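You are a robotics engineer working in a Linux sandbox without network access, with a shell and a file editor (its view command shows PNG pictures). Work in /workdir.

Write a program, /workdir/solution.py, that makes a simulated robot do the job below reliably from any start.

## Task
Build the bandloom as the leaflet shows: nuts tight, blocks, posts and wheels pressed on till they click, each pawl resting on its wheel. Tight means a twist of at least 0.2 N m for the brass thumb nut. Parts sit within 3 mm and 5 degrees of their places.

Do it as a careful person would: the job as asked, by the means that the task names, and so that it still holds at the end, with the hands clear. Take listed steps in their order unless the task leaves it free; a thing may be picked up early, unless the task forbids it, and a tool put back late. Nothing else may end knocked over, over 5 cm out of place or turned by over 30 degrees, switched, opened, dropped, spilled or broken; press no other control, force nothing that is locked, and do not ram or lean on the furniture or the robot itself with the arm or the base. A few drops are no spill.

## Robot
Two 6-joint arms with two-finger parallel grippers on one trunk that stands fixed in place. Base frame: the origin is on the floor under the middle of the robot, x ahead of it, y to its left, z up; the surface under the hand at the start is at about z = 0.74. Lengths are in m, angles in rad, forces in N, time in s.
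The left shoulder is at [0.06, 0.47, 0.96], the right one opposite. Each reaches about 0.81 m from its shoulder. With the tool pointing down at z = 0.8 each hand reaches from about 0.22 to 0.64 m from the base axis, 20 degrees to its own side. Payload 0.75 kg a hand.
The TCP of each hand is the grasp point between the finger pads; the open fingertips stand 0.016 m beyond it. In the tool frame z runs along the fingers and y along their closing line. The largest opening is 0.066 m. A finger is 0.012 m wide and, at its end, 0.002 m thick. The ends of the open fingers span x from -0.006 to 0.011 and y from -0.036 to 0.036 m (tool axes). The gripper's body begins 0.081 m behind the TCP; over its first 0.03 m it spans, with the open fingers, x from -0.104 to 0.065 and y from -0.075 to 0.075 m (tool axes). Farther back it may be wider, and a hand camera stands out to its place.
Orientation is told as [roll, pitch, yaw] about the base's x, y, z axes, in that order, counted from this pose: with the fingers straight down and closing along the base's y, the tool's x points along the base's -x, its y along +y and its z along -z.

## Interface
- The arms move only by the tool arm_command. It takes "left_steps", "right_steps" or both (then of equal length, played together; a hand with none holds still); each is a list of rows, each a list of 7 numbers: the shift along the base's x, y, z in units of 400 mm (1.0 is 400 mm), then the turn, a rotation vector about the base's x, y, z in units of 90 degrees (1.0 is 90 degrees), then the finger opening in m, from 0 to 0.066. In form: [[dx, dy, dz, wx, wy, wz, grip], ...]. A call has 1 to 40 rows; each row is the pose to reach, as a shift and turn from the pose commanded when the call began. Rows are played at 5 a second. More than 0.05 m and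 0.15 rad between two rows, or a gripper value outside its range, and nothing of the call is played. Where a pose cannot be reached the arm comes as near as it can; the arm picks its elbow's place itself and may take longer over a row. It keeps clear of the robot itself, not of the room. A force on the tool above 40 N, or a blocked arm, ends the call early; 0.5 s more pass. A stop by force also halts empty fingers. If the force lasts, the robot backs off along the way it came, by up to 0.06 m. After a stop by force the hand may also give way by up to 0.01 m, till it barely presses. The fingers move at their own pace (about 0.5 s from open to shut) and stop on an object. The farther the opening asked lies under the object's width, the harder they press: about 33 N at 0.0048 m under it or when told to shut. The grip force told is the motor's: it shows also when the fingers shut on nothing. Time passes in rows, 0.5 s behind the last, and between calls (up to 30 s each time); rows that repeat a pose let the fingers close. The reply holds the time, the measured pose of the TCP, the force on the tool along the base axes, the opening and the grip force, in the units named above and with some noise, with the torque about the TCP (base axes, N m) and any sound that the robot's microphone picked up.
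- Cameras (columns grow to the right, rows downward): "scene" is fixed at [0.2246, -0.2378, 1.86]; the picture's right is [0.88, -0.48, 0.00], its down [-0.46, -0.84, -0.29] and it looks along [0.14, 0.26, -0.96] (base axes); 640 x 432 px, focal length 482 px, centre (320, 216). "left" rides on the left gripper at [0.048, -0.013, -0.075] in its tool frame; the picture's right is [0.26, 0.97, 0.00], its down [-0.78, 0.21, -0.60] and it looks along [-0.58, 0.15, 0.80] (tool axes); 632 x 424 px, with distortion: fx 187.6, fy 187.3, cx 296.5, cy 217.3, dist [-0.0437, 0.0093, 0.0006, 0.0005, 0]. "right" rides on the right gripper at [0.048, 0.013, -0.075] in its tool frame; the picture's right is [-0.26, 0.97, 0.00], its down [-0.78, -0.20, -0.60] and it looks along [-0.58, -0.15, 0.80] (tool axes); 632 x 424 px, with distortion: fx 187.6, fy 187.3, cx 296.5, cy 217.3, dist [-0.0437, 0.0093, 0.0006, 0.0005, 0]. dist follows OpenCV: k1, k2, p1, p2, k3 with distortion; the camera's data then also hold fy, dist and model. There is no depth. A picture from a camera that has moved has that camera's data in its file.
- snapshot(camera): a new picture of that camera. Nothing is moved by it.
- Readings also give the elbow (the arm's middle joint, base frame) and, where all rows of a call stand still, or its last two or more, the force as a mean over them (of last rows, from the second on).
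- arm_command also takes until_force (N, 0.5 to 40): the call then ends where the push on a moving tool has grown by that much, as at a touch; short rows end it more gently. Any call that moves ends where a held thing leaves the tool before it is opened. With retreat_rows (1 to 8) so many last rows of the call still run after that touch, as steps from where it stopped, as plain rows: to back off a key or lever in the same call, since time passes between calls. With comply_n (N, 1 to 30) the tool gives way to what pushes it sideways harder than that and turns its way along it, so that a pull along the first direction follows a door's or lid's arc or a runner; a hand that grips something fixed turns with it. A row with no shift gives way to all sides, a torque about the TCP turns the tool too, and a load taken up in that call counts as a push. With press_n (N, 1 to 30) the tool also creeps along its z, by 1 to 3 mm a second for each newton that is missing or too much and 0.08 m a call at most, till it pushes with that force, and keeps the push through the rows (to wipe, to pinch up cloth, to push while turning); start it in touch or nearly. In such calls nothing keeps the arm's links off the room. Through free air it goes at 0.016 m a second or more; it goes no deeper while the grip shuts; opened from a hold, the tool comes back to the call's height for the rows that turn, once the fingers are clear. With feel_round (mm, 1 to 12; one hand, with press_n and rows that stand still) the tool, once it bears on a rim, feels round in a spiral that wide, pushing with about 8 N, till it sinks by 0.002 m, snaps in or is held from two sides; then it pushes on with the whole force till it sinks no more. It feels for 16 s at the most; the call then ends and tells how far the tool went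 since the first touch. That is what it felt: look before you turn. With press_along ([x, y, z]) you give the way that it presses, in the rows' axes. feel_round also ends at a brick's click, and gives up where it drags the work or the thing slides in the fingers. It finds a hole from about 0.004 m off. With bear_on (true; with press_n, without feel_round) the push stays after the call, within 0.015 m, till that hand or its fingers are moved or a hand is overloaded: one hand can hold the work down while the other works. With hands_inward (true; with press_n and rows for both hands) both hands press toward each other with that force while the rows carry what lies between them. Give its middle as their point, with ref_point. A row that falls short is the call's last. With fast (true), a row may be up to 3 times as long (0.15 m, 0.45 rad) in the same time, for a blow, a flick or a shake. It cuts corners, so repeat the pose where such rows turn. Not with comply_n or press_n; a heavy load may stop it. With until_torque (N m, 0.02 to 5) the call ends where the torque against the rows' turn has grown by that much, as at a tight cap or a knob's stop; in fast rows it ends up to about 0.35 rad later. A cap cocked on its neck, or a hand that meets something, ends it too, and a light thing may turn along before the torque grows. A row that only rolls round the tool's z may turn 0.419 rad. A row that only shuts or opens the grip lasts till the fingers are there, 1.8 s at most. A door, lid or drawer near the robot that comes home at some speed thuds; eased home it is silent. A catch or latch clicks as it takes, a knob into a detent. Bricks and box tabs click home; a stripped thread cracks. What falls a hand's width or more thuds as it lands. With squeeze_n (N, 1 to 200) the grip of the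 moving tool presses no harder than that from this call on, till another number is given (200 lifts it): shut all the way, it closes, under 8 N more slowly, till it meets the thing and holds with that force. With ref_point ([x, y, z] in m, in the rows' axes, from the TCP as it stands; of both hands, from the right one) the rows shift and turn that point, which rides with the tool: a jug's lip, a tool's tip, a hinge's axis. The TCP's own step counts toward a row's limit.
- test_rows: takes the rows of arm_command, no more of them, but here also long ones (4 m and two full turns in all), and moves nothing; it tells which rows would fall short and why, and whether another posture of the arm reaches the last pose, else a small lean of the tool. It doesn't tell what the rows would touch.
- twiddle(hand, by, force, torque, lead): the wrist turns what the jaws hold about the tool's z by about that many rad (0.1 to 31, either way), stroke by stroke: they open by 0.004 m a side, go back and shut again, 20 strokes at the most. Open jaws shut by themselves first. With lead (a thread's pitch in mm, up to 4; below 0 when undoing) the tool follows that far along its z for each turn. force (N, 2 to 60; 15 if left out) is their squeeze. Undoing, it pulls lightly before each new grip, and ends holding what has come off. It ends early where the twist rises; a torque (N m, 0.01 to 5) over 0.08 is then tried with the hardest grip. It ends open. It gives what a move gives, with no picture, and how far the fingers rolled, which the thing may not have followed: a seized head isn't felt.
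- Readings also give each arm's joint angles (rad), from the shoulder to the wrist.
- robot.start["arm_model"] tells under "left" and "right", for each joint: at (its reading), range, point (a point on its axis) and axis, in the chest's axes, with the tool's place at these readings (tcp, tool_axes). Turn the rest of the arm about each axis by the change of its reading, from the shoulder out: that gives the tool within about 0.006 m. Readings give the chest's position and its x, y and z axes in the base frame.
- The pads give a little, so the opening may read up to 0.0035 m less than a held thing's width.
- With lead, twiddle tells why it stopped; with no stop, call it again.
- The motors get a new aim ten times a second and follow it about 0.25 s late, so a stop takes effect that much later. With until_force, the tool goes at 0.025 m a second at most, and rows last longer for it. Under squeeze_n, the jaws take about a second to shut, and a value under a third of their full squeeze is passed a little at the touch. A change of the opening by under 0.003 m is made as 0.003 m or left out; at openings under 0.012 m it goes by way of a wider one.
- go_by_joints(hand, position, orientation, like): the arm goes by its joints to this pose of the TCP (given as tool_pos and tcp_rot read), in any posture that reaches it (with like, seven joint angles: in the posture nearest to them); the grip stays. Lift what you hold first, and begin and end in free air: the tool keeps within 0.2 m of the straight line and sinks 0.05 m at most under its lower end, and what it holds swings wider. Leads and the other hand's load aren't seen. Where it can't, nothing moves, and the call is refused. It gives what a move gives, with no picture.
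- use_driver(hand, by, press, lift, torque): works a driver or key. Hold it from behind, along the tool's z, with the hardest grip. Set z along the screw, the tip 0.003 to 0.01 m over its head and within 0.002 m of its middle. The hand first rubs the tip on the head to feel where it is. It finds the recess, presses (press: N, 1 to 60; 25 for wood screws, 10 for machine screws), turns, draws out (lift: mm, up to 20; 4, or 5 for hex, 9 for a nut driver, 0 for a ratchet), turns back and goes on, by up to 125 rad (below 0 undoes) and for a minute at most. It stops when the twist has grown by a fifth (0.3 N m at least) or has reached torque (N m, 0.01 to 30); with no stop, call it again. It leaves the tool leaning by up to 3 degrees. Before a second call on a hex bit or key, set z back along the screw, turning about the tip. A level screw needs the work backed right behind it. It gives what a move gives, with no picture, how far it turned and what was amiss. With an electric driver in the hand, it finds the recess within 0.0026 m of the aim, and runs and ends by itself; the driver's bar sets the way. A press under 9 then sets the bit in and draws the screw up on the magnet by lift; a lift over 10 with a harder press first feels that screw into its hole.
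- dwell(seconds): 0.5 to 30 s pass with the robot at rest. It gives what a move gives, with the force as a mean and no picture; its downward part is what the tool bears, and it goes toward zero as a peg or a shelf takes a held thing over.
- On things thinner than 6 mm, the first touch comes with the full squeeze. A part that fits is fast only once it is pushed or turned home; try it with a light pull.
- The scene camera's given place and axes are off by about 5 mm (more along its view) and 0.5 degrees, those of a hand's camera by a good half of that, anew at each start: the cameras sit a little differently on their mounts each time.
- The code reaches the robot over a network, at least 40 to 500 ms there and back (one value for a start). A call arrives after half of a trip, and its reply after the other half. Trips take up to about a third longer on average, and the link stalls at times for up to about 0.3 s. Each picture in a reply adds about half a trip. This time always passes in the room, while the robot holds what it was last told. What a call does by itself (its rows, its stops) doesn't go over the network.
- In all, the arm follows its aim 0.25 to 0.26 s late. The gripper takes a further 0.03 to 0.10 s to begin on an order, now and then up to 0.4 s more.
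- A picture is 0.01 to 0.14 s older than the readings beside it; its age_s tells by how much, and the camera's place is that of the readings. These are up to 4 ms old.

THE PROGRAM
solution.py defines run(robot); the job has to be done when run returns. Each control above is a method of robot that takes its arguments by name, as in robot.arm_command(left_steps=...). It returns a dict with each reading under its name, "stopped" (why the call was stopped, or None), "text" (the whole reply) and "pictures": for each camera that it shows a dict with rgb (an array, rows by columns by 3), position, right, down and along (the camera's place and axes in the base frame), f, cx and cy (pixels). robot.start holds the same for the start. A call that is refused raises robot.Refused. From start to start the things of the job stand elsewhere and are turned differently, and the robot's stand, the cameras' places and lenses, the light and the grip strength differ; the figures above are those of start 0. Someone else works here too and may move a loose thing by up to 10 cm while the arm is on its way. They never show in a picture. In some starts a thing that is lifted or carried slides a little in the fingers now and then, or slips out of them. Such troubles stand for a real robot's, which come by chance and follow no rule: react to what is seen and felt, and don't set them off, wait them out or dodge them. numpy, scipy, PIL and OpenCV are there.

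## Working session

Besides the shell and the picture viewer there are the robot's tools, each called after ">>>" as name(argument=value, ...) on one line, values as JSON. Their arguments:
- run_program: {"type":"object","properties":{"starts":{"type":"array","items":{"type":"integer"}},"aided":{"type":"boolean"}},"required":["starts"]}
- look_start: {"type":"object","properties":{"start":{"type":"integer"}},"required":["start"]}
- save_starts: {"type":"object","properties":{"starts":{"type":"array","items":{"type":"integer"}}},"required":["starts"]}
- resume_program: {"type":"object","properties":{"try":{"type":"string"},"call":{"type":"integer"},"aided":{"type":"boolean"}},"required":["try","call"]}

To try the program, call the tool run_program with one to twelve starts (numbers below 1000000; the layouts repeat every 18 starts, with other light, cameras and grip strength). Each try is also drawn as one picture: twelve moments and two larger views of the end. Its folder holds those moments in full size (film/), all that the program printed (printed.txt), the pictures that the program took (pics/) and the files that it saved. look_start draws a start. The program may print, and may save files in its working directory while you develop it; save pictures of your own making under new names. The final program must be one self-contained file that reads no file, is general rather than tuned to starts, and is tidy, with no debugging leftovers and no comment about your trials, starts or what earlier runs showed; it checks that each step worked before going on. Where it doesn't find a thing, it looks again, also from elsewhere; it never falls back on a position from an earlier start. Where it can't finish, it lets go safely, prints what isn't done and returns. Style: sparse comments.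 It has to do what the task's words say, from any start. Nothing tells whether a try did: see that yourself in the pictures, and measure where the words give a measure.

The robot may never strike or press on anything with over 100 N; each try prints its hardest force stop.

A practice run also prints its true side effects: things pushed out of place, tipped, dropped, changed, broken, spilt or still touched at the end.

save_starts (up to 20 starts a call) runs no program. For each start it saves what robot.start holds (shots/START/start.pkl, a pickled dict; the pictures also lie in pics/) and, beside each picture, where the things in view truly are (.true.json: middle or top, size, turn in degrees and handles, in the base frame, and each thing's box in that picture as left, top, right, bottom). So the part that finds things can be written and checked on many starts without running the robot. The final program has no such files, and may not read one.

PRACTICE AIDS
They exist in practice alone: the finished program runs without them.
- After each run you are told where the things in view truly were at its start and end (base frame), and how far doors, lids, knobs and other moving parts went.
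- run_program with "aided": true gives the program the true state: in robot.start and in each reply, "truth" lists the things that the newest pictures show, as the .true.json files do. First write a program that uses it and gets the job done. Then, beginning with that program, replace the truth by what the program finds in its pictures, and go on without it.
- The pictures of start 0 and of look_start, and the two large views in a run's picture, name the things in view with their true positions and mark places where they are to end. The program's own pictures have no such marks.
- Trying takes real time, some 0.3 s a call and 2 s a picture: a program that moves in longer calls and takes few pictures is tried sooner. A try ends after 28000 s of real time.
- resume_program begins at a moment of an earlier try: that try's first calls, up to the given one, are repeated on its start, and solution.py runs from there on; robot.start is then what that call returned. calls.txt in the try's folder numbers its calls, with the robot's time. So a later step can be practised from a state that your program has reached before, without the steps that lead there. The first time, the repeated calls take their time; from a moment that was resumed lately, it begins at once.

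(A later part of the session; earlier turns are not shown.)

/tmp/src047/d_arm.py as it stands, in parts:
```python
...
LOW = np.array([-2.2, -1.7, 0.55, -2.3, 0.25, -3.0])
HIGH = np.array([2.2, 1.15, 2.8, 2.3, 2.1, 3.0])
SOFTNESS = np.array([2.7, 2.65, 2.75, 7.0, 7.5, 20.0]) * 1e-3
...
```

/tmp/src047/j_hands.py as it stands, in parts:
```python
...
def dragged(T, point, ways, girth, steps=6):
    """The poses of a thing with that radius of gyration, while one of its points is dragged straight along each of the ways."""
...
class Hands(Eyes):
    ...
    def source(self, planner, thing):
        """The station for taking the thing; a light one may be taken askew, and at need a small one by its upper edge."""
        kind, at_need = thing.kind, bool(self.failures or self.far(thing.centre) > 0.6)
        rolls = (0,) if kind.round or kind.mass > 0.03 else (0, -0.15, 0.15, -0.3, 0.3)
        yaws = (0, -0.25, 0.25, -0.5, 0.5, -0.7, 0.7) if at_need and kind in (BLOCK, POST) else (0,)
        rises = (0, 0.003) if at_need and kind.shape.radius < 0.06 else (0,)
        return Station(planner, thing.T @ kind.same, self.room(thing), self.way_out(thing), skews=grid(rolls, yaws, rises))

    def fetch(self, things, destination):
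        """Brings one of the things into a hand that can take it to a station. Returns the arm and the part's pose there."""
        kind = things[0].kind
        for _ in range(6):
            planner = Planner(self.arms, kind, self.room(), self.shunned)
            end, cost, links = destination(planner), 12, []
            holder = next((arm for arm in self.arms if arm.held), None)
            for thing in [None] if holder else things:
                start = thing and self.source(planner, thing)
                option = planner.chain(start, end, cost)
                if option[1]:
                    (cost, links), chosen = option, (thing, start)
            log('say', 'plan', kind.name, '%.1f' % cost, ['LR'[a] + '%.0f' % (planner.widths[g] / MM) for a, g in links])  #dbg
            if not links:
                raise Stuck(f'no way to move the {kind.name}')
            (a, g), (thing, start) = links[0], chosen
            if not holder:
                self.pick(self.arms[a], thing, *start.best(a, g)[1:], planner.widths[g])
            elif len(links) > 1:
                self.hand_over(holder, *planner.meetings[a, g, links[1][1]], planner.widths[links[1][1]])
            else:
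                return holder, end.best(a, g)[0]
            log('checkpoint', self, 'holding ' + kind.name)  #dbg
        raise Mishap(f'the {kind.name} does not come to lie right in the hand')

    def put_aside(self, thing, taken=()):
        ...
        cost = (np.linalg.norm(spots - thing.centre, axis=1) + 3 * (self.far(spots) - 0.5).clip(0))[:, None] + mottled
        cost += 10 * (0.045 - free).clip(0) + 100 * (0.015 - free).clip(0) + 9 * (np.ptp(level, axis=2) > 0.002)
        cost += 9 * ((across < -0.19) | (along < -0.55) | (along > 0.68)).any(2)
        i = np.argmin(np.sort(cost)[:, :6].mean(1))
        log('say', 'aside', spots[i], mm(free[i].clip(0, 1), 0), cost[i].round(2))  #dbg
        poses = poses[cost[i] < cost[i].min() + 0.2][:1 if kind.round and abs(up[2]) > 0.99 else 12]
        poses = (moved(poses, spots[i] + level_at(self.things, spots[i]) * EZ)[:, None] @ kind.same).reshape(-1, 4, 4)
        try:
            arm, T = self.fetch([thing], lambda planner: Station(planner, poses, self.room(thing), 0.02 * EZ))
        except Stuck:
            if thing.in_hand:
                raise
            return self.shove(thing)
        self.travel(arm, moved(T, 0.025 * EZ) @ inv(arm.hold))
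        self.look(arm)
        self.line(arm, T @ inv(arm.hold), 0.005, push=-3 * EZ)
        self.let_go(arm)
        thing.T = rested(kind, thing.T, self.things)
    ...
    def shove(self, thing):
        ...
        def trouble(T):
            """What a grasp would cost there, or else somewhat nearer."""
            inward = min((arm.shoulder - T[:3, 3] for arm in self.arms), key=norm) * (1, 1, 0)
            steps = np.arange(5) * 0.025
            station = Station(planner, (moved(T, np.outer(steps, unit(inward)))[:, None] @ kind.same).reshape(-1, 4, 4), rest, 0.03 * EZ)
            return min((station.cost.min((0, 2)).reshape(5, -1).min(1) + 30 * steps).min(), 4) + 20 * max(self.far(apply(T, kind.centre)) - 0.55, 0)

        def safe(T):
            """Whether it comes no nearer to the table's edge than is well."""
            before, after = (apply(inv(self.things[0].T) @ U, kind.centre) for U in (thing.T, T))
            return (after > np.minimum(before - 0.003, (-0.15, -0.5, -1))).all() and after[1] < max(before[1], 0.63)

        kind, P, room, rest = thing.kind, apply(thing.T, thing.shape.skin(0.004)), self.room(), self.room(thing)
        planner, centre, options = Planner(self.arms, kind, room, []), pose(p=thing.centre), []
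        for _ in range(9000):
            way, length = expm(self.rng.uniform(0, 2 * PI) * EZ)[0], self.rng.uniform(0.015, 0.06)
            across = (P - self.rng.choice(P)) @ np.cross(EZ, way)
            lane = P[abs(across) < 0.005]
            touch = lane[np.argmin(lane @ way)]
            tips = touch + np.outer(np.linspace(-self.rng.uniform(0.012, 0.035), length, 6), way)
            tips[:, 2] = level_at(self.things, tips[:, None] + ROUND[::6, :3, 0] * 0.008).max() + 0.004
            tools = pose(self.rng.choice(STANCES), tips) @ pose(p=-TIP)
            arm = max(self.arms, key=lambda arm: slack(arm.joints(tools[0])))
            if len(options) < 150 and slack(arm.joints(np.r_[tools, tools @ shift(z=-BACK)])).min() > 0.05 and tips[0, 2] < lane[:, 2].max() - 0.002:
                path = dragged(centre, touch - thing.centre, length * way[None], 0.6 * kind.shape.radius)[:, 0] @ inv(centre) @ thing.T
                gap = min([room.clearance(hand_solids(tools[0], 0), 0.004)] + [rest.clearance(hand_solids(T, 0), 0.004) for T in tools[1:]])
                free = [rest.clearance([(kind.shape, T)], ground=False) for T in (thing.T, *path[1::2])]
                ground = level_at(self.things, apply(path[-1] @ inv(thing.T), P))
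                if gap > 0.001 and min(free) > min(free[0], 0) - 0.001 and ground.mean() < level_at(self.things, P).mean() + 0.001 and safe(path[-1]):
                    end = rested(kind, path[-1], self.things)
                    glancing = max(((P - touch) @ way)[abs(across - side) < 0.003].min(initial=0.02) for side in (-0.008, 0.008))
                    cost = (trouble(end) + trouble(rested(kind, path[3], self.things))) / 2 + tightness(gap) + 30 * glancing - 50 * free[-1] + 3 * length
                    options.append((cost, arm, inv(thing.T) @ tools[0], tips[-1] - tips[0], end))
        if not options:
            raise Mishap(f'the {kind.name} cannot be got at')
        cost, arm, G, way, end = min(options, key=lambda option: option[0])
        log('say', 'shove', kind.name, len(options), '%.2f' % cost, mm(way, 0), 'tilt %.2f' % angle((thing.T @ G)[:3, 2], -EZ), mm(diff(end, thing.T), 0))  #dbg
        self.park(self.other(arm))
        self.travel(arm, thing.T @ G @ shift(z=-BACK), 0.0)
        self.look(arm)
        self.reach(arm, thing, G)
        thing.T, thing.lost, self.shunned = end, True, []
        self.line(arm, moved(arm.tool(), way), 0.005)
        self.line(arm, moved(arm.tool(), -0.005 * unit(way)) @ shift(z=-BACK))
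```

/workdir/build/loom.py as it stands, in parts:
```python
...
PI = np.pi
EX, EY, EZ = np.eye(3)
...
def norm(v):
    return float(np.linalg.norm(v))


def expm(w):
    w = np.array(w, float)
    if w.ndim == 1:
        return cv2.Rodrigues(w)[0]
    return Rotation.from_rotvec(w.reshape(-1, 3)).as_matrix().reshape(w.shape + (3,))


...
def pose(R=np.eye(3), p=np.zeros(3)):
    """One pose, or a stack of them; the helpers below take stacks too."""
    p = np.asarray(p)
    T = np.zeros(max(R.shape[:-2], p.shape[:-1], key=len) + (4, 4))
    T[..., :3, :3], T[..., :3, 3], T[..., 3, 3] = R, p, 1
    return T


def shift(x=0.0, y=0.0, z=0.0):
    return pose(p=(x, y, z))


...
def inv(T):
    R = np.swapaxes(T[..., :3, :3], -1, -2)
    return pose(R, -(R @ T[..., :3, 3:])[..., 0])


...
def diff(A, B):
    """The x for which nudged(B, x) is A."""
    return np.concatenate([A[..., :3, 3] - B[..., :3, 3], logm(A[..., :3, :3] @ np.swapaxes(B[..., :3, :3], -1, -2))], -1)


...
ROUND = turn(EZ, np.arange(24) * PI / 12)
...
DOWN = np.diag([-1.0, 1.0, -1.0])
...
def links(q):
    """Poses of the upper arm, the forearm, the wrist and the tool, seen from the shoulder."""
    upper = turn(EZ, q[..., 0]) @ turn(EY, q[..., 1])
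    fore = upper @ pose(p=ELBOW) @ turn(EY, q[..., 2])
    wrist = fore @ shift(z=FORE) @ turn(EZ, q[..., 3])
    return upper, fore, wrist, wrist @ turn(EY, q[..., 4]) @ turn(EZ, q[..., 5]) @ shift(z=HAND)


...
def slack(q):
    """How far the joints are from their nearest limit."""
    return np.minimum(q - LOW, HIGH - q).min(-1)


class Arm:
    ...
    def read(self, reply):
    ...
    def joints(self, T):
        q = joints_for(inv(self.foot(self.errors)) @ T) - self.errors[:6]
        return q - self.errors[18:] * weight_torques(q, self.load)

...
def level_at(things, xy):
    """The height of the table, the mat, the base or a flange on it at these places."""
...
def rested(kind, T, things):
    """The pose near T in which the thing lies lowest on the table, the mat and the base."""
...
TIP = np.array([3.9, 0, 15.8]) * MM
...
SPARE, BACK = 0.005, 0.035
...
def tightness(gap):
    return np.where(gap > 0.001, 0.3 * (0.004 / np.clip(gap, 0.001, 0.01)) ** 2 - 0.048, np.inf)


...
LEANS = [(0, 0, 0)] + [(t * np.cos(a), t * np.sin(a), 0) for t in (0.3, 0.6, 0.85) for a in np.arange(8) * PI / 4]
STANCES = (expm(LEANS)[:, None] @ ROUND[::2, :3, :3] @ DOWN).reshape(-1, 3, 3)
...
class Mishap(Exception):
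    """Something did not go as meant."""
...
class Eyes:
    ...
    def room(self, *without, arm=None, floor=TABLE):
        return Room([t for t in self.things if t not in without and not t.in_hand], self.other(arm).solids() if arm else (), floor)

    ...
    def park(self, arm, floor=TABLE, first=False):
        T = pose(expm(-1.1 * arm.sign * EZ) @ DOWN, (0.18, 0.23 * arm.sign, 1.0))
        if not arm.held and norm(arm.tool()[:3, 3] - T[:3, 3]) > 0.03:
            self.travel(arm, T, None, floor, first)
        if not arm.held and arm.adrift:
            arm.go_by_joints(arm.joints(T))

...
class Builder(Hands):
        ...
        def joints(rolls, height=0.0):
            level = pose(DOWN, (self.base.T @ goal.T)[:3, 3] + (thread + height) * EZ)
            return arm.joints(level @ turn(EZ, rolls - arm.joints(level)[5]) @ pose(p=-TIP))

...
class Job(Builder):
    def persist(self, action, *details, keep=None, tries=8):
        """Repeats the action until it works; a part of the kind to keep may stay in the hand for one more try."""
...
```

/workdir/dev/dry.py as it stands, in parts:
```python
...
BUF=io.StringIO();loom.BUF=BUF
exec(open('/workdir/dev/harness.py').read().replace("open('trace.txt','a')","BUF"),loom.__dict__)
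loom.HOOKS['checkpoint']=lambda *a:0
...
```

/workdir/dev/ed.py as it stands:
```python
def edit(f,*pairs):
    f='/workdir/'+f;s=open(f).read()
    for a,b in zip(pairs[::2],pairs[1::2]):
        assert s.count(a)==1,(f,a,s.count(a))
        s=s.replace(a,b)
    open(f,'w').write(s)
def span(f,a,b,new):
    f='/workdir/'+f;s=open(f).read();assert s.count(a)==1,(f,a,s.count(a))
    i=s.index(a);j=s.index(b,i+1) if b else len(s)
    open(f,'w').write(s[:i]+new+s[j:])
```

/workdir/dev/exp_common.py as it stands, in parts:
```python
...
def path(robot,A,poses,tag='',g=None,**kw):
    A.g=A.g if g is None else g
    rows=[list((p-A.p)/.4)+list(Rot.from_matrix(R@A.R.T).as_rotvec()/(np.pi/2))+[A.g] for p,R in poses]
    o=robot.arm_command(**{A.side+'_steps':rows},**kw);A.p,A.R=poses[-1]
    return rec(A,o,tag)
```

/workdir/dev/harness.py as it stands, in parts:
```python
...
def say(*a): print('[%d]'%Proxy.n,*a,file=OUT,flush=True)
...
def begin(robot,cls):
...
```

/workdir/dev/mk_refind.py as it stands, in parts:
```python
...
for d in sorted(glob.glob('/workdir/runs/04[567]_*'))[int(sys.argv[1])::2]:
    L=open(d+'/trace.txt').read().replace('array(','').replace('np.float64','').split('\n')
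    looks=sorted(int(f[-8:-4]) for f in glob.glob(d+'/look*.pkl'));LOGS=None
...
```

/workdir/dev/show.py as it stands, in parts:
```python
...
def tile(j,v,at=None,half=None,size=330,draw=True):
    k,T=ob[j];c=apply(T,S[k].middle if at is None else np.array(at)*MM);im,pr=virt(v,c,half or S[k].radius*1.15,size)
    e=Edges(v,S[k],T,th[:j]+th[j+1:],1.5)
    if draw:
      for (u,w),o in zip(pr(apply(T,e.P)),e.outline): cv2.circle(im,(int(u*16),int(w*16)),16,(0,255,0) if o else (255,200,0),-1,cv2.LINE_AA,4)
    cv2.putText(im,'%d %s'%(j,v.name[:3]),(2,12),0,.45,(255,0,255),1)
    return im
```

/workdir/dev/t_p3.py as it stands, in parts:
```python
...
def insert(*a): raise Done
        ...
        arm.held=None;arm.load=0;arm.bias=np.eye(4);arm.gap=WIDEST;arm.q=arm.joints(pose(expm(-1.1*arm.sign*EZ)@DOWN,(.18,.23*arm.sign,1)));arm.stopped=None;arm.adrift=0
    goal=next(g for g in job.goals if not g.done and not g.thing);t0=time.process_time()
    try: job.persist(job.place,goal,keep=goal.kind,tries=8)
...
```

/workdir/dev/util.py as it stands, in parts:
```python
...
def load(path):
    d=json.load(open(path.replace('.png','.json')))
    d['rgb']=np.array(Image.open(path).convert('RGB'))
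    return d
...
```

```bash
cd /workdir; python - <<'E'
import sys;sys.path.insert(0,'dev')
from ed import *
span('src/j_hands.py','''        for _ in range(9000):''','''                path = dragged(centre, touch''','''        stances = np.r_[STANCES, expm(1.25 * np.repeat(LEANS[17:], 12, 0)) @ np.tile(STANCES[:12], (8, 1, 1))]
        arm = min(self.arms, key=lambda arm: norm(arm.shoulder - thing.centre))
        for _ in range(2000):
            way, length = expm(self.rng.uniform(0, 2 * PI) * EZ)[0], self.rng.uniform(0.015, 0.06)
            across = (P - self.rng.choice(P)) @ np.cross(EZ, way)
            lane = P[abs(across) < 0.005]
            touch = lane[np.argmin(lane @ way)]
            tips = touch + np.outer(np.linspace(-self.rng.uniform(0.012, 0.035), length, 6), way)
            tips[:, 2] = level_at(self.things, tips[:, None] + ROUND[::6, :3, 0] * 0.008).max() + 0.005
            tools = pose(self.rng.choice(stances, 60)[:, None], tips) @ pose(p=-TIP)
            tools = tools[slack(arm.joints(np.array([tools, tools @ shift(z=-BACK)])[:, :, ::5])).min((0, 2)) > 0.05]
            if len(tools) and len(options) < 200 and tips[0, 2] < lane[:, 2].max() - 0.002:
                tools = tools[np.argmin(tools[:, 0, 2, 2] + 0.2 * self.rng.random(len(tools)))]
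''')
edit('src/j_hands.py','''options.append((cost, arm, inv''','''options.append((cost, inv''','''        cost, arm, G, way, end = min''','''        cost, G, way, end = min''',
'''    def fetch(self, things, destination):''','''    def fetch(self, things, destination, limit=12):''',
'''destination(planner), 12, []''','''destination(planner), 12 if self.held else limit, []''',
'''self.room(thing), 0.02 * EZ))
''','''self.room(thing), 0.02 * EZ), min(5 + self.failures, 12))
''','''(0, -0.25, 0.25, -0.5, 0.5, -0.7, 0.7)''','''(0, -0.25, 0.25, -0.5, 0.5)''')
edit('dev/t_p3.py',"    goal=next(g","    for t in job.things: t.fit=1\n    goal=next(g")
E
python build.py dev/x_j.py; cd dev;  time python t_p3.py 47:71:1256 4; python t_p3.py 47:71:1304 2
```

```text
FAIL
[0] plan post 6.0 []
[0] MISHAP could not broadcast input array from shape (6,3) into shape (60,1,3)
[0] plan post 7.0 []
[0] MISHAP could not broadcast input array from shape (6,3) into shape (60,1,3)
[0] plan post 8.0 []
[0] MISHAP could not broadcast input array from shape (6,3) into shape (60,1,3)
[0] plan post 9.0 []
[0] MISHAP could not broadcast input array from shape (6,3) into shape (60,1,3)
[0] plan post 10.0 []
[0] MISHAP could not broadcast input array from shape (6,3) into shape (60,1,3)
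[0] plan post 11.0 []
[0] MISHAP could not broadcast input array from shape (6,3) into shape (60,1,3)
[0] MISHAP could not broadcast input array from shape (6,3) into shape (60,1,3)
FAIL
[0] plan post 6.0 []
[0] MISHAP could not broadcast input array from shape (6,3) into shape (60,1,3)
[0] plan post 7.0 []
[0] MISHAP could not broadcast input array from shape (6,3) into shape (60,1,3)
[0] plan post 8.0 []
[0] MISHAP could not broadcast input array from shape (6,3) into shape (60,1,3)
[0] plan post 9.0 []
[0] MISHAP could not broadcast input array from shape (6,3) into shape (60,1,3)
[0] plan post 10.0 []
[0] MISHAP could not broadcast input array from shape (6,3) into shape (60,1,3)
[0] plan post 11.0 []
[0] MISHAP could not broadcast input array from shape (6,3) into shape (60,1,3)
[0] MISHAP could not broadcast input array from shape (6,3) into shape (60,1,3)
FAIL
[0] plan post 6.0 []
[0] MISHAP could not broadcast input array from shape (6,3) into shape (60,1,3)
[0] plan post 7.0 []
[0] MISHAP could not broadcast input array from shape (6,3) into shape (60,1,3)
[0] plan post 8.0 []
[0] MISHAP could not broadcast input array from shape (6,3) into shape (60,1,3)
[0] plan post 9.0 []
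[0] MISHAP could not broadcast input array from shape (6,3) into shape (60,1,3)
[0] plan post 10.0 []
[0] MISHAP could not broadcast input array from shape (6,3) into shape (60,1,3)
[0] plan post 11.0 []
[0] MISHAP could not broadcast input array from shape (6,3) into shape (60,1,3)
[0] MISHAP could not broadcast input array from shape (6,3) into shape (60,1,3)
FAIL
[0] plan post 6.0 []
[0] MISHAP could not broadcast input array from shape (6,3) into shape (60,1,3)
[0] plan post 7.0 []
[0] MISHAP could not broadcast input array from shape (6,3) into shape (60,1,3)
[0] plan post 8.0 []
[0] MISHAP could not broadcast input array from shape (6,3) into shape (60,1,3)
[0] plan post 9.0 []
[0] MISHAP could not broadcast input array from shape (6,3) into shape (60,1,3)
[0] plan post 10.0 []
[0] MISHAP could not broadcast input array from shape (6,3) into shape (60,1,3)
[0] plan post 11.0 []
[0] MISHAP could not broadcast input array from shape (6,3) into shape (60,1,3)
[0] MISHAP could not broadcast input array from shape (6,3) into shape (60,1,3)
FAIL
[0] plan post 6.0 []
[0] MISHAP could not broadcast input array from shape (6,3) into shape (60,1,3)
[0] plan post 7.0 []
[0] MISHAP could not broadcast input array from shape (6,3) into shape (60,1,3)
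[0] plan post 8.0 []
[0] MISHAP could not broadcast input array from shape (6,3) into shape (60,1,3)
[0] plan post 9.0 []
[0] MISHAP could not broadcast input array from shape (6,3) into shape (60,1,3)
[0] plan post 10.0 []
[0] MISHAP could not broadcast input array from shape (6,3) into shape (60,1,3)
[0] plan post 11.0 []
[0] MISHAP could not broadcast input array from shape (6,3) into shape (60,1,3)
[0] MISHAP could not broadcast input array from shape (6,3) into shape (60,1,3)
FAIL
[0] plan post 6.0 []
[0] MISHAP could not broadcast input array from shape (6,3) into shape (60,1,3)
[0] plan post 7.0 []
[0] MISHAP could not broadcast input array from shape (6,3) into shape (60,1,3)
[0] plan post 8.0 []
[0] MISHAP could not broadcast input array from shape (6,3) into shape (60,1,3)
[0] plan post 9.0 []
[0] MISHAP could not broadcast input array from shape (6,3) into shape (60,1,3)
[0] plan post 10.0 []
[0] MISHAP could not broadcast input array from shape (6,3) into shape (60,1,3)
[0] plan post 11.0 []
[0] MISHAP could not broadcast input array from shape (6,3) into shape (60,1,3)
[0] MISHAP could not broadcast input array from shape (6,3) into shape (60,1,3)
real	0m43.618s
user	0m46.216s
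sys	0m4.855s
```

```bash
cd /workdir; python - <<'E'
import sys;sys.path.insert(0,'dev')
from ed import *
edit('src/j_hands.py','''        stances = np.r_[STANCES, expm(1.25 * np.repeat(LEANS[17:], 12, 0)) @ np.tile(STANCES[:12], (8, 1, 1))]
''','',
'''            tools = pose(self.rng.choice(stances, 60)[:, None], tips) @ pose(p=-TIP)
''','''            stances = expm(self.rng.uniform(-0.9, 0.9, (60, 1, 3)) * (1, 1, 0)) @ expm(self.rng.uniform(-PI, PI, (60, 1, 1)) * EZ) @ DOWN
            tools = pose(p=tips) @ pose(stances) @ pose(p=-TIP)
''')
E
python build.py dev/x_j.py; cd dev;  time python t_p3.py 47:71:1256 4 | head -30; python t_p3.py 47:71:1304 2 | head -30
```

```text
ok 15s
[0] plan post 6.0 []
[0] shove post 200 4.59 77 -41 0 tilt 0.57 11 -39 -4 202 -294 904
[0] now at [ 0.7023 -0.2539  0.7484] r 0.678
[0] plan post 5.6 ['R31', 'L16']
[0] plan post 2.1 ['R31', 'L16']
[0] plan post 0.0 ['L16']
ok 12s
[0] plan post 6.0 []
[0] shove post 200 4.28 -31 -79 0 tilt 0.62 -12 -55 -4 177 -340 656
[0] now at [ 0.6816 -0.2658  0.749 ] r 0.654
[0] plan post 7.1 ['R29', 'L16']
[0] plan post 2.1 ['R29', 'L16']
[0] plan post 0.0 ['L16']
ok 13s
[0] plan post 6.0 []
[0] shove post 200 3.37 54 -55 0 tilt 0.70 26 -35 -4 -69 -348 -671
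[0] now at [ 0.6928 -0.2685  0.7488] r 0.664
[0] plan post 6.9 ['R29', 'L25']
[0] plan post 4.1 ['R29', 'L25']
[0] plan post 1.7 ['L25']
ok 12s
[0] plan post 6.0 []
[0] shove post 200 4.51 40 -55 0 tilt 0.55 20 -35 -4 -27 -317 -450
[0] now at [ 0.6905 -0.2681  0.7492] r 0.662
[0] plan post 8.6 ['R29', 'L25']
[0] plan post 5.3 ['R29', 'L25']
[0] plan post 2.3 ['L25']
FAIL
[0] plan post 6.0 []
[0] shove post 58 6.24 -6 37 0 tilt 0.79 1 15 0 1 18 -60
[0] now at [ 0.7124 -0.1912  0.7479] r 0.709
[0] plan post 7.0 []
[0] shove post 32 6.08 -40 67 0 tilt 0.72 13 27 -0 -0 -0 -609
[0] now at [ 0.7123 -0.1699  0.7479] r 0.718
[0] plan post 8.0 []
[0] shove post 9 6.63 -14 63 0 tilt 0.67 16 25 -0 0 -0 -416
[0] now at [ 0.7197 -0.1391  0.7479] r 0.738
[0] plan post 9.0 []
[0] shove post 1 8.20 13 -50 0 tilt 0.73 -17 -18 0 -0 0 497
[0] now at [ 0.7133 -0.1603  0.7479] r 0.723
[0] plan post 10.0 []
[0] shove post 3 7.80 -21 61 0 tilt 0.70 15 21 0 0 -0 -463
[0] now at [ 0.7186 -0.1334  0.7479] r 0.740
[0] plan post 11.0 []
[0] MISHAP the post cannot be got at
[0] MISHAP the post cannot be got at
ok 10s
[0] plan post 6.0 []
[0] shove post 57 6.10 -15 50 0 tilt 0.75 5 29 0 3 18 -230
[0] now at [ 0.7125 -0.1832  0.7479] r 0.713
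[0] plan post 7.0 []
[0] shove post 26 6.32 -32 59 0 tilt 0.68 12 16 -0 -0 -0 -467
[0] now at [ 0.7137 -0.1688  0.7479] r 0.720
[0] plan post 9.4 ['R25', 'L31']
[0] plan post 5.3 ['R25', 'L31']
[0] plan post 2.5 ['L31']
real	0m48.353s
user	0m51.563s
sys	0m1.320s
```

```bash
cd /workdir; python - <<'E'
import pickle,glob
s=pickle.load(open(sorted(glob.glob('shots/*/start.pkl'))[0],'rb'))
m=s['arm_model']['right'];print(m['range']);print(s['text'][-900:] if 'text' in s else '')
E
grep -h "out of reach" runs/04[567]*/trace.txt | head -5 | cut -c1-250
```

```text
[[-3.05433, 3.05433], [-1.81514, 1.22173], [0.0, 0.0], [0.03491, 3.10669], [-3.05433, 3.05433], [-1.8326, 2.19911], [-3.05433, 3.05433]]
clock: 0.0
left_tool_pos: [0.327, 0.1351, 1.0453]
left_tcp_rot: [0.017, 0.016, -0.002]
left_contact_force: [0.1, 0.6, -0.6]
left_ft_torque: [-0.03, -0.06, 0.03]
left_finger_gap: 0.0661
left_grasp_force: 0.1
left_joint angles: [0.897, 0.255, 0.0, 1.283, 0.002, 1.627, 0.894]
left_elbow: [0.1428, 0.366, 1.2348]
right_tool_pos: [0.3238, -0.1407, 1.0128]
right_tcp_rot: [-0.016, 0.012, 0.005]
right_contact_force: [-0.4, -0.3, 0.0]
right_ft_torque: [0.0, 0.0, -0.01]
right_finger_gap: 0.0661
right_grasp_force: 0.0
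right_joint angles: [0.895, 0.232, 0.0, 1.424, 0.0, 1.506, 0.89]
right_elbow: [0.1389, -0.3712, 1.2379]
chest position: [-0.0002, -0.0, 0.9601]
chest axes: [[1.0, 0.0, 0.0], [0.0, 1.0, 0.0], [0.0, 0.0, 1.0]]
```

```bash
cd /workdir; python - <<'E'
import sys;sys.path.insert(0,'dev')
from ed import *
edit('src/j_hands.py','''                    cost = (trouble(end) + trouble(rested(kind, path[3], self.things))) / 2 + tightness(gap) + 30 * glancing - 50 * free[-1] + 3 * length
                    options.append((cost, inv(thing.T) @ tools[0], tips[-1] - tips[0], end))
        if not options:
            raise Mishap(f'the {kind.name} cannot be got at')
        cost, G, way, end = min(options, key=lambda option: option[0])
''','''                    left = (trouble(end) + trouble(rested(kind, path[3], self.things))) / 2
                    cost = left + tightness(gap) + 30 * glancing - 50 * free[-1] + 3 * length
                    options += [(cost, inv(thing.T) @ tools[0], tips[-1] - tips[0], end)] * int(left < now + 0.1)
        if not options:
            raise Mishap(f'the {kind.name} cannot be got at')
        cost, G, way, end = min(options, key=lambda option: option[0])
''','''        arm = min(self.arms, key=lambda arm: norm(arm.shoulder - thing.centre))
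''','''        arm, now = min(self.arms, key=lambda arm: norm(arm.shoulder - thing.centre)), trouble(thing.T)
''')
E
cat > dev/x_reach.py <<'E'
exec(open('/workdir/dev/harness.py').read())
def run(robot):
    job,resumed=begin(robot,Job)
    arm=job.arms[1];job.park(job.arms[0]);job.park(arm)
    for q1 in (1.12,1.15,1.17,1.19,1.2,1.21,1.22,1.24):
        out=[]
        for q2 in (0.3,0.4,0.5,0.9):
            T=links(np.array([0.2,q1,q2,0,1.0,0]))[3]
            rows=diff(T,links(arm.aim)[3])/np.r_[[0.4]*3,[PI/2]*3]
            r=robot.test_rows(right_steps=[list(map(float,rows))+[0.05]])
            out.append(r['text'][:110].replace('\n',' / '))
        print(q1,out)
E
python build.py dev/x_reach.py
```

```text
(no output)
```

>>> resume_program(try="047_start71", call=1264)

```text
start 71: the program ran to its end; ended at 2811 s after 35 calls; force stops 0; side effects: none; picture: runs/048_start71/film.png
truly, at the start (base frame, m): band loom base middle [0.486, 0.225, 0.779], turned -173.0 degrees; eared loom side middle [0.485, 0.654, 0.792], turned 17.0 degrees; plain loom side middle [0.49, 0.475, 0.786], turned -180.0 degrees; notched brace middle [0.555, -0.118, 0.76], turned 0.0 degrees; round warp beam middle [0.554, -0.001, 0.771], turned -90.0 degrees; notched brace middle [0.555, -0.164, 0.76], turned 0.0 degrees; round warp beam middle [0.554, -0.063, 0.771], turned -90.0 degrees; orange pawl middle [0.353, -0.162, 0.755], turned 180.0 degrees; orange pawl middle [0.353, -0.212, 0.755], turned -180.0 degrees; white rigid heddle middle [0.55, 0.397, 0.794], turned -90.0 degrees; yellow weft bobbin middle [0.478, -0.216, 0.776], turned -90.0 degrees; brass thumb nut middle [0.303, 0.435, 0.748], turned 138.0 degrees; brass thumb nut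 middle [0.4, 0.415, 0.756], turned 95.0 degrees; black ratchet wheel middle [0.352, -0.012, 0.763], turned -90.0 degrees; black ratchet wheel middle [0.305, -0.093, 0.761], turned 153.0 degrees; bearing block middle [0.393, 0.045, 0.756], turned -132.0 degrees
truly, at the end (base frame, m): band loom base middle [0.47, 0.206, 0.779], turned 177.0 degrees; eared loom side middle [0.474, 0.292, 0.809], turned 177.0 degrees; plain loom side middle [0.468, 0.17, 0.802], turned -3.0 degrees; notched brace middle [0.526, 0.223, 0.806], turned -93.0 degrees; round warp beam middle [0.586, 0.228, 0.816], turned 177.0 degrees; notched brace middle [0.416, 0.229, 0.806], turned -93.0 degrees; round warp beam middle [0.356, 0.241, 0.816], turned 177.0 degrees; orange pawl middle [0.377, 0.326, 0.844], turned 177.0 degrees; orange pawl middle [0.574, 0.317, 0.844], turned -4.0 degrees; white rigid heddle middle [0.549, 0.397, 0.794], turned -90.0 degrees; yellow weft bobbin middle [0.477, -0.215, 0.776], turned -90.0 degrees; brass thumb nut middle [0.473, 0.266, 0.782], turned 47.0 degrees; brass thumb nut middle [0.469, 0.186, 0.782], turned 15.0 degrees; black ratchet wheel middle [0.361, 0.34, 0.816], turned -3.0 degrees; black ratchet wheel middle [0.591, 0.327, 0.816], turned -3.0 degrees; bearing block middle [0.582, 0.139, 0.839], turned -3.0 degrees
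1.12 ['every row is in reach', 'every row is in reach', 'every row is in reach', 'every row is in reach']
1.15 ['every row is in reach', 'every row is in reach', 'every row is in reach', 'every row is in reach']
1.17 ['every row is in reach', 'every row is in reach', 'every row is in reach', 'every row is in reach']
1.19 ['every row is in reach', 'every row is in reach', 'every row is in reach', 'every row is in reach']
1.2 ['every row is in reach', 'every row is in reach', 'every row is in reach', 'every row is in reach']
1.21 ['every row is in reach', 'every row is in reach', 'every row is in reach', 'every row is in reach']
1.22 ['every row is in reach', 'every row is in reach', 'every row is in reach', 'every row is in reach']
1.24 ['every row is in reach', 'every row is in reach', 'every row is in reach', 'right hand would fall short: row 1 (row 1: joint 2 at its end (1 is at the shoulder); short by 0.005 m and 0.0']
```

```bash
cd /workdir; sed -i 's/^HIGH = np.array(\[2.2, 1.15, /HIGH = np.array([2.2, 1.21, /' src/d_arm.py; cat > dev/x_one.py <<'E'
exec(open('/workdir/dev/harness.py').read())
def run(robot):
    job,resumed=begin(robot,Job)
    job.rng=np.random.default_rng(SEED)
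    class Done(BaseException): pass
    def insert(*a): raise Done
    job.__class__.insert=insert
    try:
        goal=next(g for g in job.goals if not g.done)
        job.persist(job.place,goal,keep=goal.kind,tries=10)
    except Done: say('READY TO INSERT')
    except Mishap as e: say('GAVE UP',e)
    print(''.join(l[:120].rstrip()+'\n' for l in open('trace.txt') if any(w in l for w in ('shove','MISHAP','close','refind','READY','GAVE','plan','>>')) and '[]' not in l).replace('np.float64','').replace('array',''))
SEED=1
E
python build.py dev/x_one.py; cd dev; python t_p3.py 47:71:1256 2 | head -30; python t_p3.py 47:71:1304 1 | head -30
```

```text
ok 16s
[0] plan post 6.0 []
[0] shove post 200 3.52 78 35 0 tilt 0.91 63 4 -4 -146 -366 -1038
[0] now at [ 0.7139 -0.2246  0.7484] r 0.698
[0] plan post 6.5 ['R25', 'L31']
[0] plan post 5.5 ['R25', 'L31']
[0] plan post 2.5 ['L31']
ok 15s
[0] plan post 6.0 []
[0] shove post 200 3.93 63 51 0 tilt 0.74 59 20 -4 -106 -373 -837
[0] now at [ 0.7095 -0.2164  0.7492] r 0.697
[0] plan post 9.9 ['R29', 'L25']
[0] plan post 4.9 ['R29', 'L25']
[0] plan post 1.7 ['L25']
ok 13s
[0] plan post 6.0 []
[0] shove post 39 5.20 -34 67 0 tilt 0.60 13 35 0 6 17 -582
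[0] now at [ 0.7126 -0.173   0.7479] r 0.717
[0] plan post 9.3 ['R25', 'L31']
[0] plan post 5.3 ['R25', 'L31']
[0] plan post 2.5 ['L31']
```

>>> resume_program(try="047_start71", call=1264)

```text
start 71: the program ran to its end; ended at 2983 s after 68 calls; force stops 0; side effects: hl rest2 is still touched; picture: runs/049_start71/film.png
truly, at the start (base frame, m): band loom base middle [0.486, 0.225, 0.779], turned -173.0 degrees; eared loom side middle [0.485, 0.654, 0.792], turned 17.0 degrees; plain loom side middle [0.49, 0.475, 0.786], turned -180.0 degrees; notched brace middle [0.555, -0.118, 0.76], turned 0.0 degrees; round warp beam middle [0.554, -0.001, 0.771], turned -90.0 degrees; notched brace middle [0.555, -0.164, 0.76], turned 0.0 degrees; round warp beam middle [0.554, -0.063, 0.771], turned -90.0 degrees; orange pawl middle [0.353, -0.162, 0.755], turned 180.0 degrees; orange pawl middle [0.353, -0.212, 0.755], turned -180.0 degrees; white rigid heddle middle [0.55, 0.397, 0.794], turned -90.0 degrees; yellow weft bobbin middle [0.478, -0.216, 0.776], turned -90.0 degrees; brass thumb nut middle [0.303, 0.435, 0.748], turned 138.0 degrees; brass thumb nut middle [0.4, 0.415, 0.756], turned 95.0 degrees; black ratchet wheel middle [0.352, -0.012, 0.763], turned -90.0 degrees; black ratchet wheel middle [0.305, -0.093, 0.761], turned 153.0 degrees; bearing block middle [0.393, 0.045, 0.756], turned -132.0 degrees
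truly, at the end (base frame, m): band loom base middle [0.47, 0.206, 0.779], turned 177.0 degrees; eared loom side middle [0.474, 0.292, 0.809], turned 177.0 degrees; plain loom side middle [0.468, 0.17, 0.802], turned -3.0 degrees; notched brace middle [0.526, 0.223, 0.806], turned -93.0 degrees; round warp beam middle [0.586, 0.228, 0.816], turned 177.0 degrees; notched brace middle [0.416, 0.229, 0.806], turned -93.0 degrees; round warp beam middle [0.356, 0.241, 0.816], turned 177.0 degrees; orange pawl middle [0.377, 0.326, 0.844], turned 177.0 degrees; orange pawl middle [0.574, 0.317, 0.844], turned -4.0 degrees; white rigid heddle middle [0.549, 0.397, 0.794], turned -90.0 degrees; yellow weft bobbin middle [0.477, -0.215, 0.776], turned -90.0 degrees; brass thumb nut middle [0.473, 0.266, 0.782], turned 47.0 degrees; brass thumb nut middle [0.469, 0.186, 0.782], turned 15.0 degrees; black ratchet wheel middle [0.361, 0.34, 0.816], turned -3.0 degrees; black ratchet wheel middle [0.591, 0.327, 0.816], turned -3.0 degrees; bearing block middle [0.582, 0.139, 0.839], turned -3.0 degrees
[1268] MISHAP no way to move the post
[1280] refind post 0.02 [(([ 0.6832, -0.2308,  0.7515]), (0.67), (0.11)), (([ 0.6834, -0.2
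[1280] shove post 200 3.41 35 -60 0 tilt 0.55 18 -41 -4 -49 -322 -456
[1287] MISHAP no way to move the post
[1300] refind post 0.02 [(([ 0.6961, -0.2708,  0.7467]), (0.7), (0.31)), (([ 0.696 , -0.27
[1300] plan post 8.7 ['R25', 'L16']
[1310]   close right post miss 0.0 0.9 -0.3 -6.2 -0.4 0.1 gap 24.6 24.9 32.9
[1312] plan post 4.0 ['R25', 'L16']
[1314] MISHAP no way for the left arm
[1316] plan post 4.1 ['R25', 'L16']
[1318] MISHAP no way for the left arm
[1320] plan post 4.2 ['R25', 'L16']
[1328]   close left post miss -0.3 0.5 -0.1 -0.8 1.2 0.4 gap 15.1 15.8 33.4
[1332] plan post 0.0 ['L15']
[1332] READY TO INSERT
```

```bash
cd /workdir; ls; wc -l src/*.py; ls runs | tail -20
```

```text
build
build.py
dev
pics
runs
shots
solution.py
src
start0
   276 src/a_geom.py
   198 src/b_parts.py
   246 src/c_see.py
   230 src/d_arm.py
   118 src/e_calibrate.py
   373 src/f_find.py
   113 src/g_room.py
   222 src/h_plan.py
   357 src/i_eyes.py
   232 src/j_hands.py
   362 src/k_build.py
    74 src/l_run.py
  2801 total
046_start52
046_start53
046_start54
046_start55
046_start56
046_start57
047_start58
047_start59
047_start60
047_start61
047_start62
047_start63
047_start64
047_start68
047_start69
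047_start71
047_start72
047_start75
048_start71
049_start71
```

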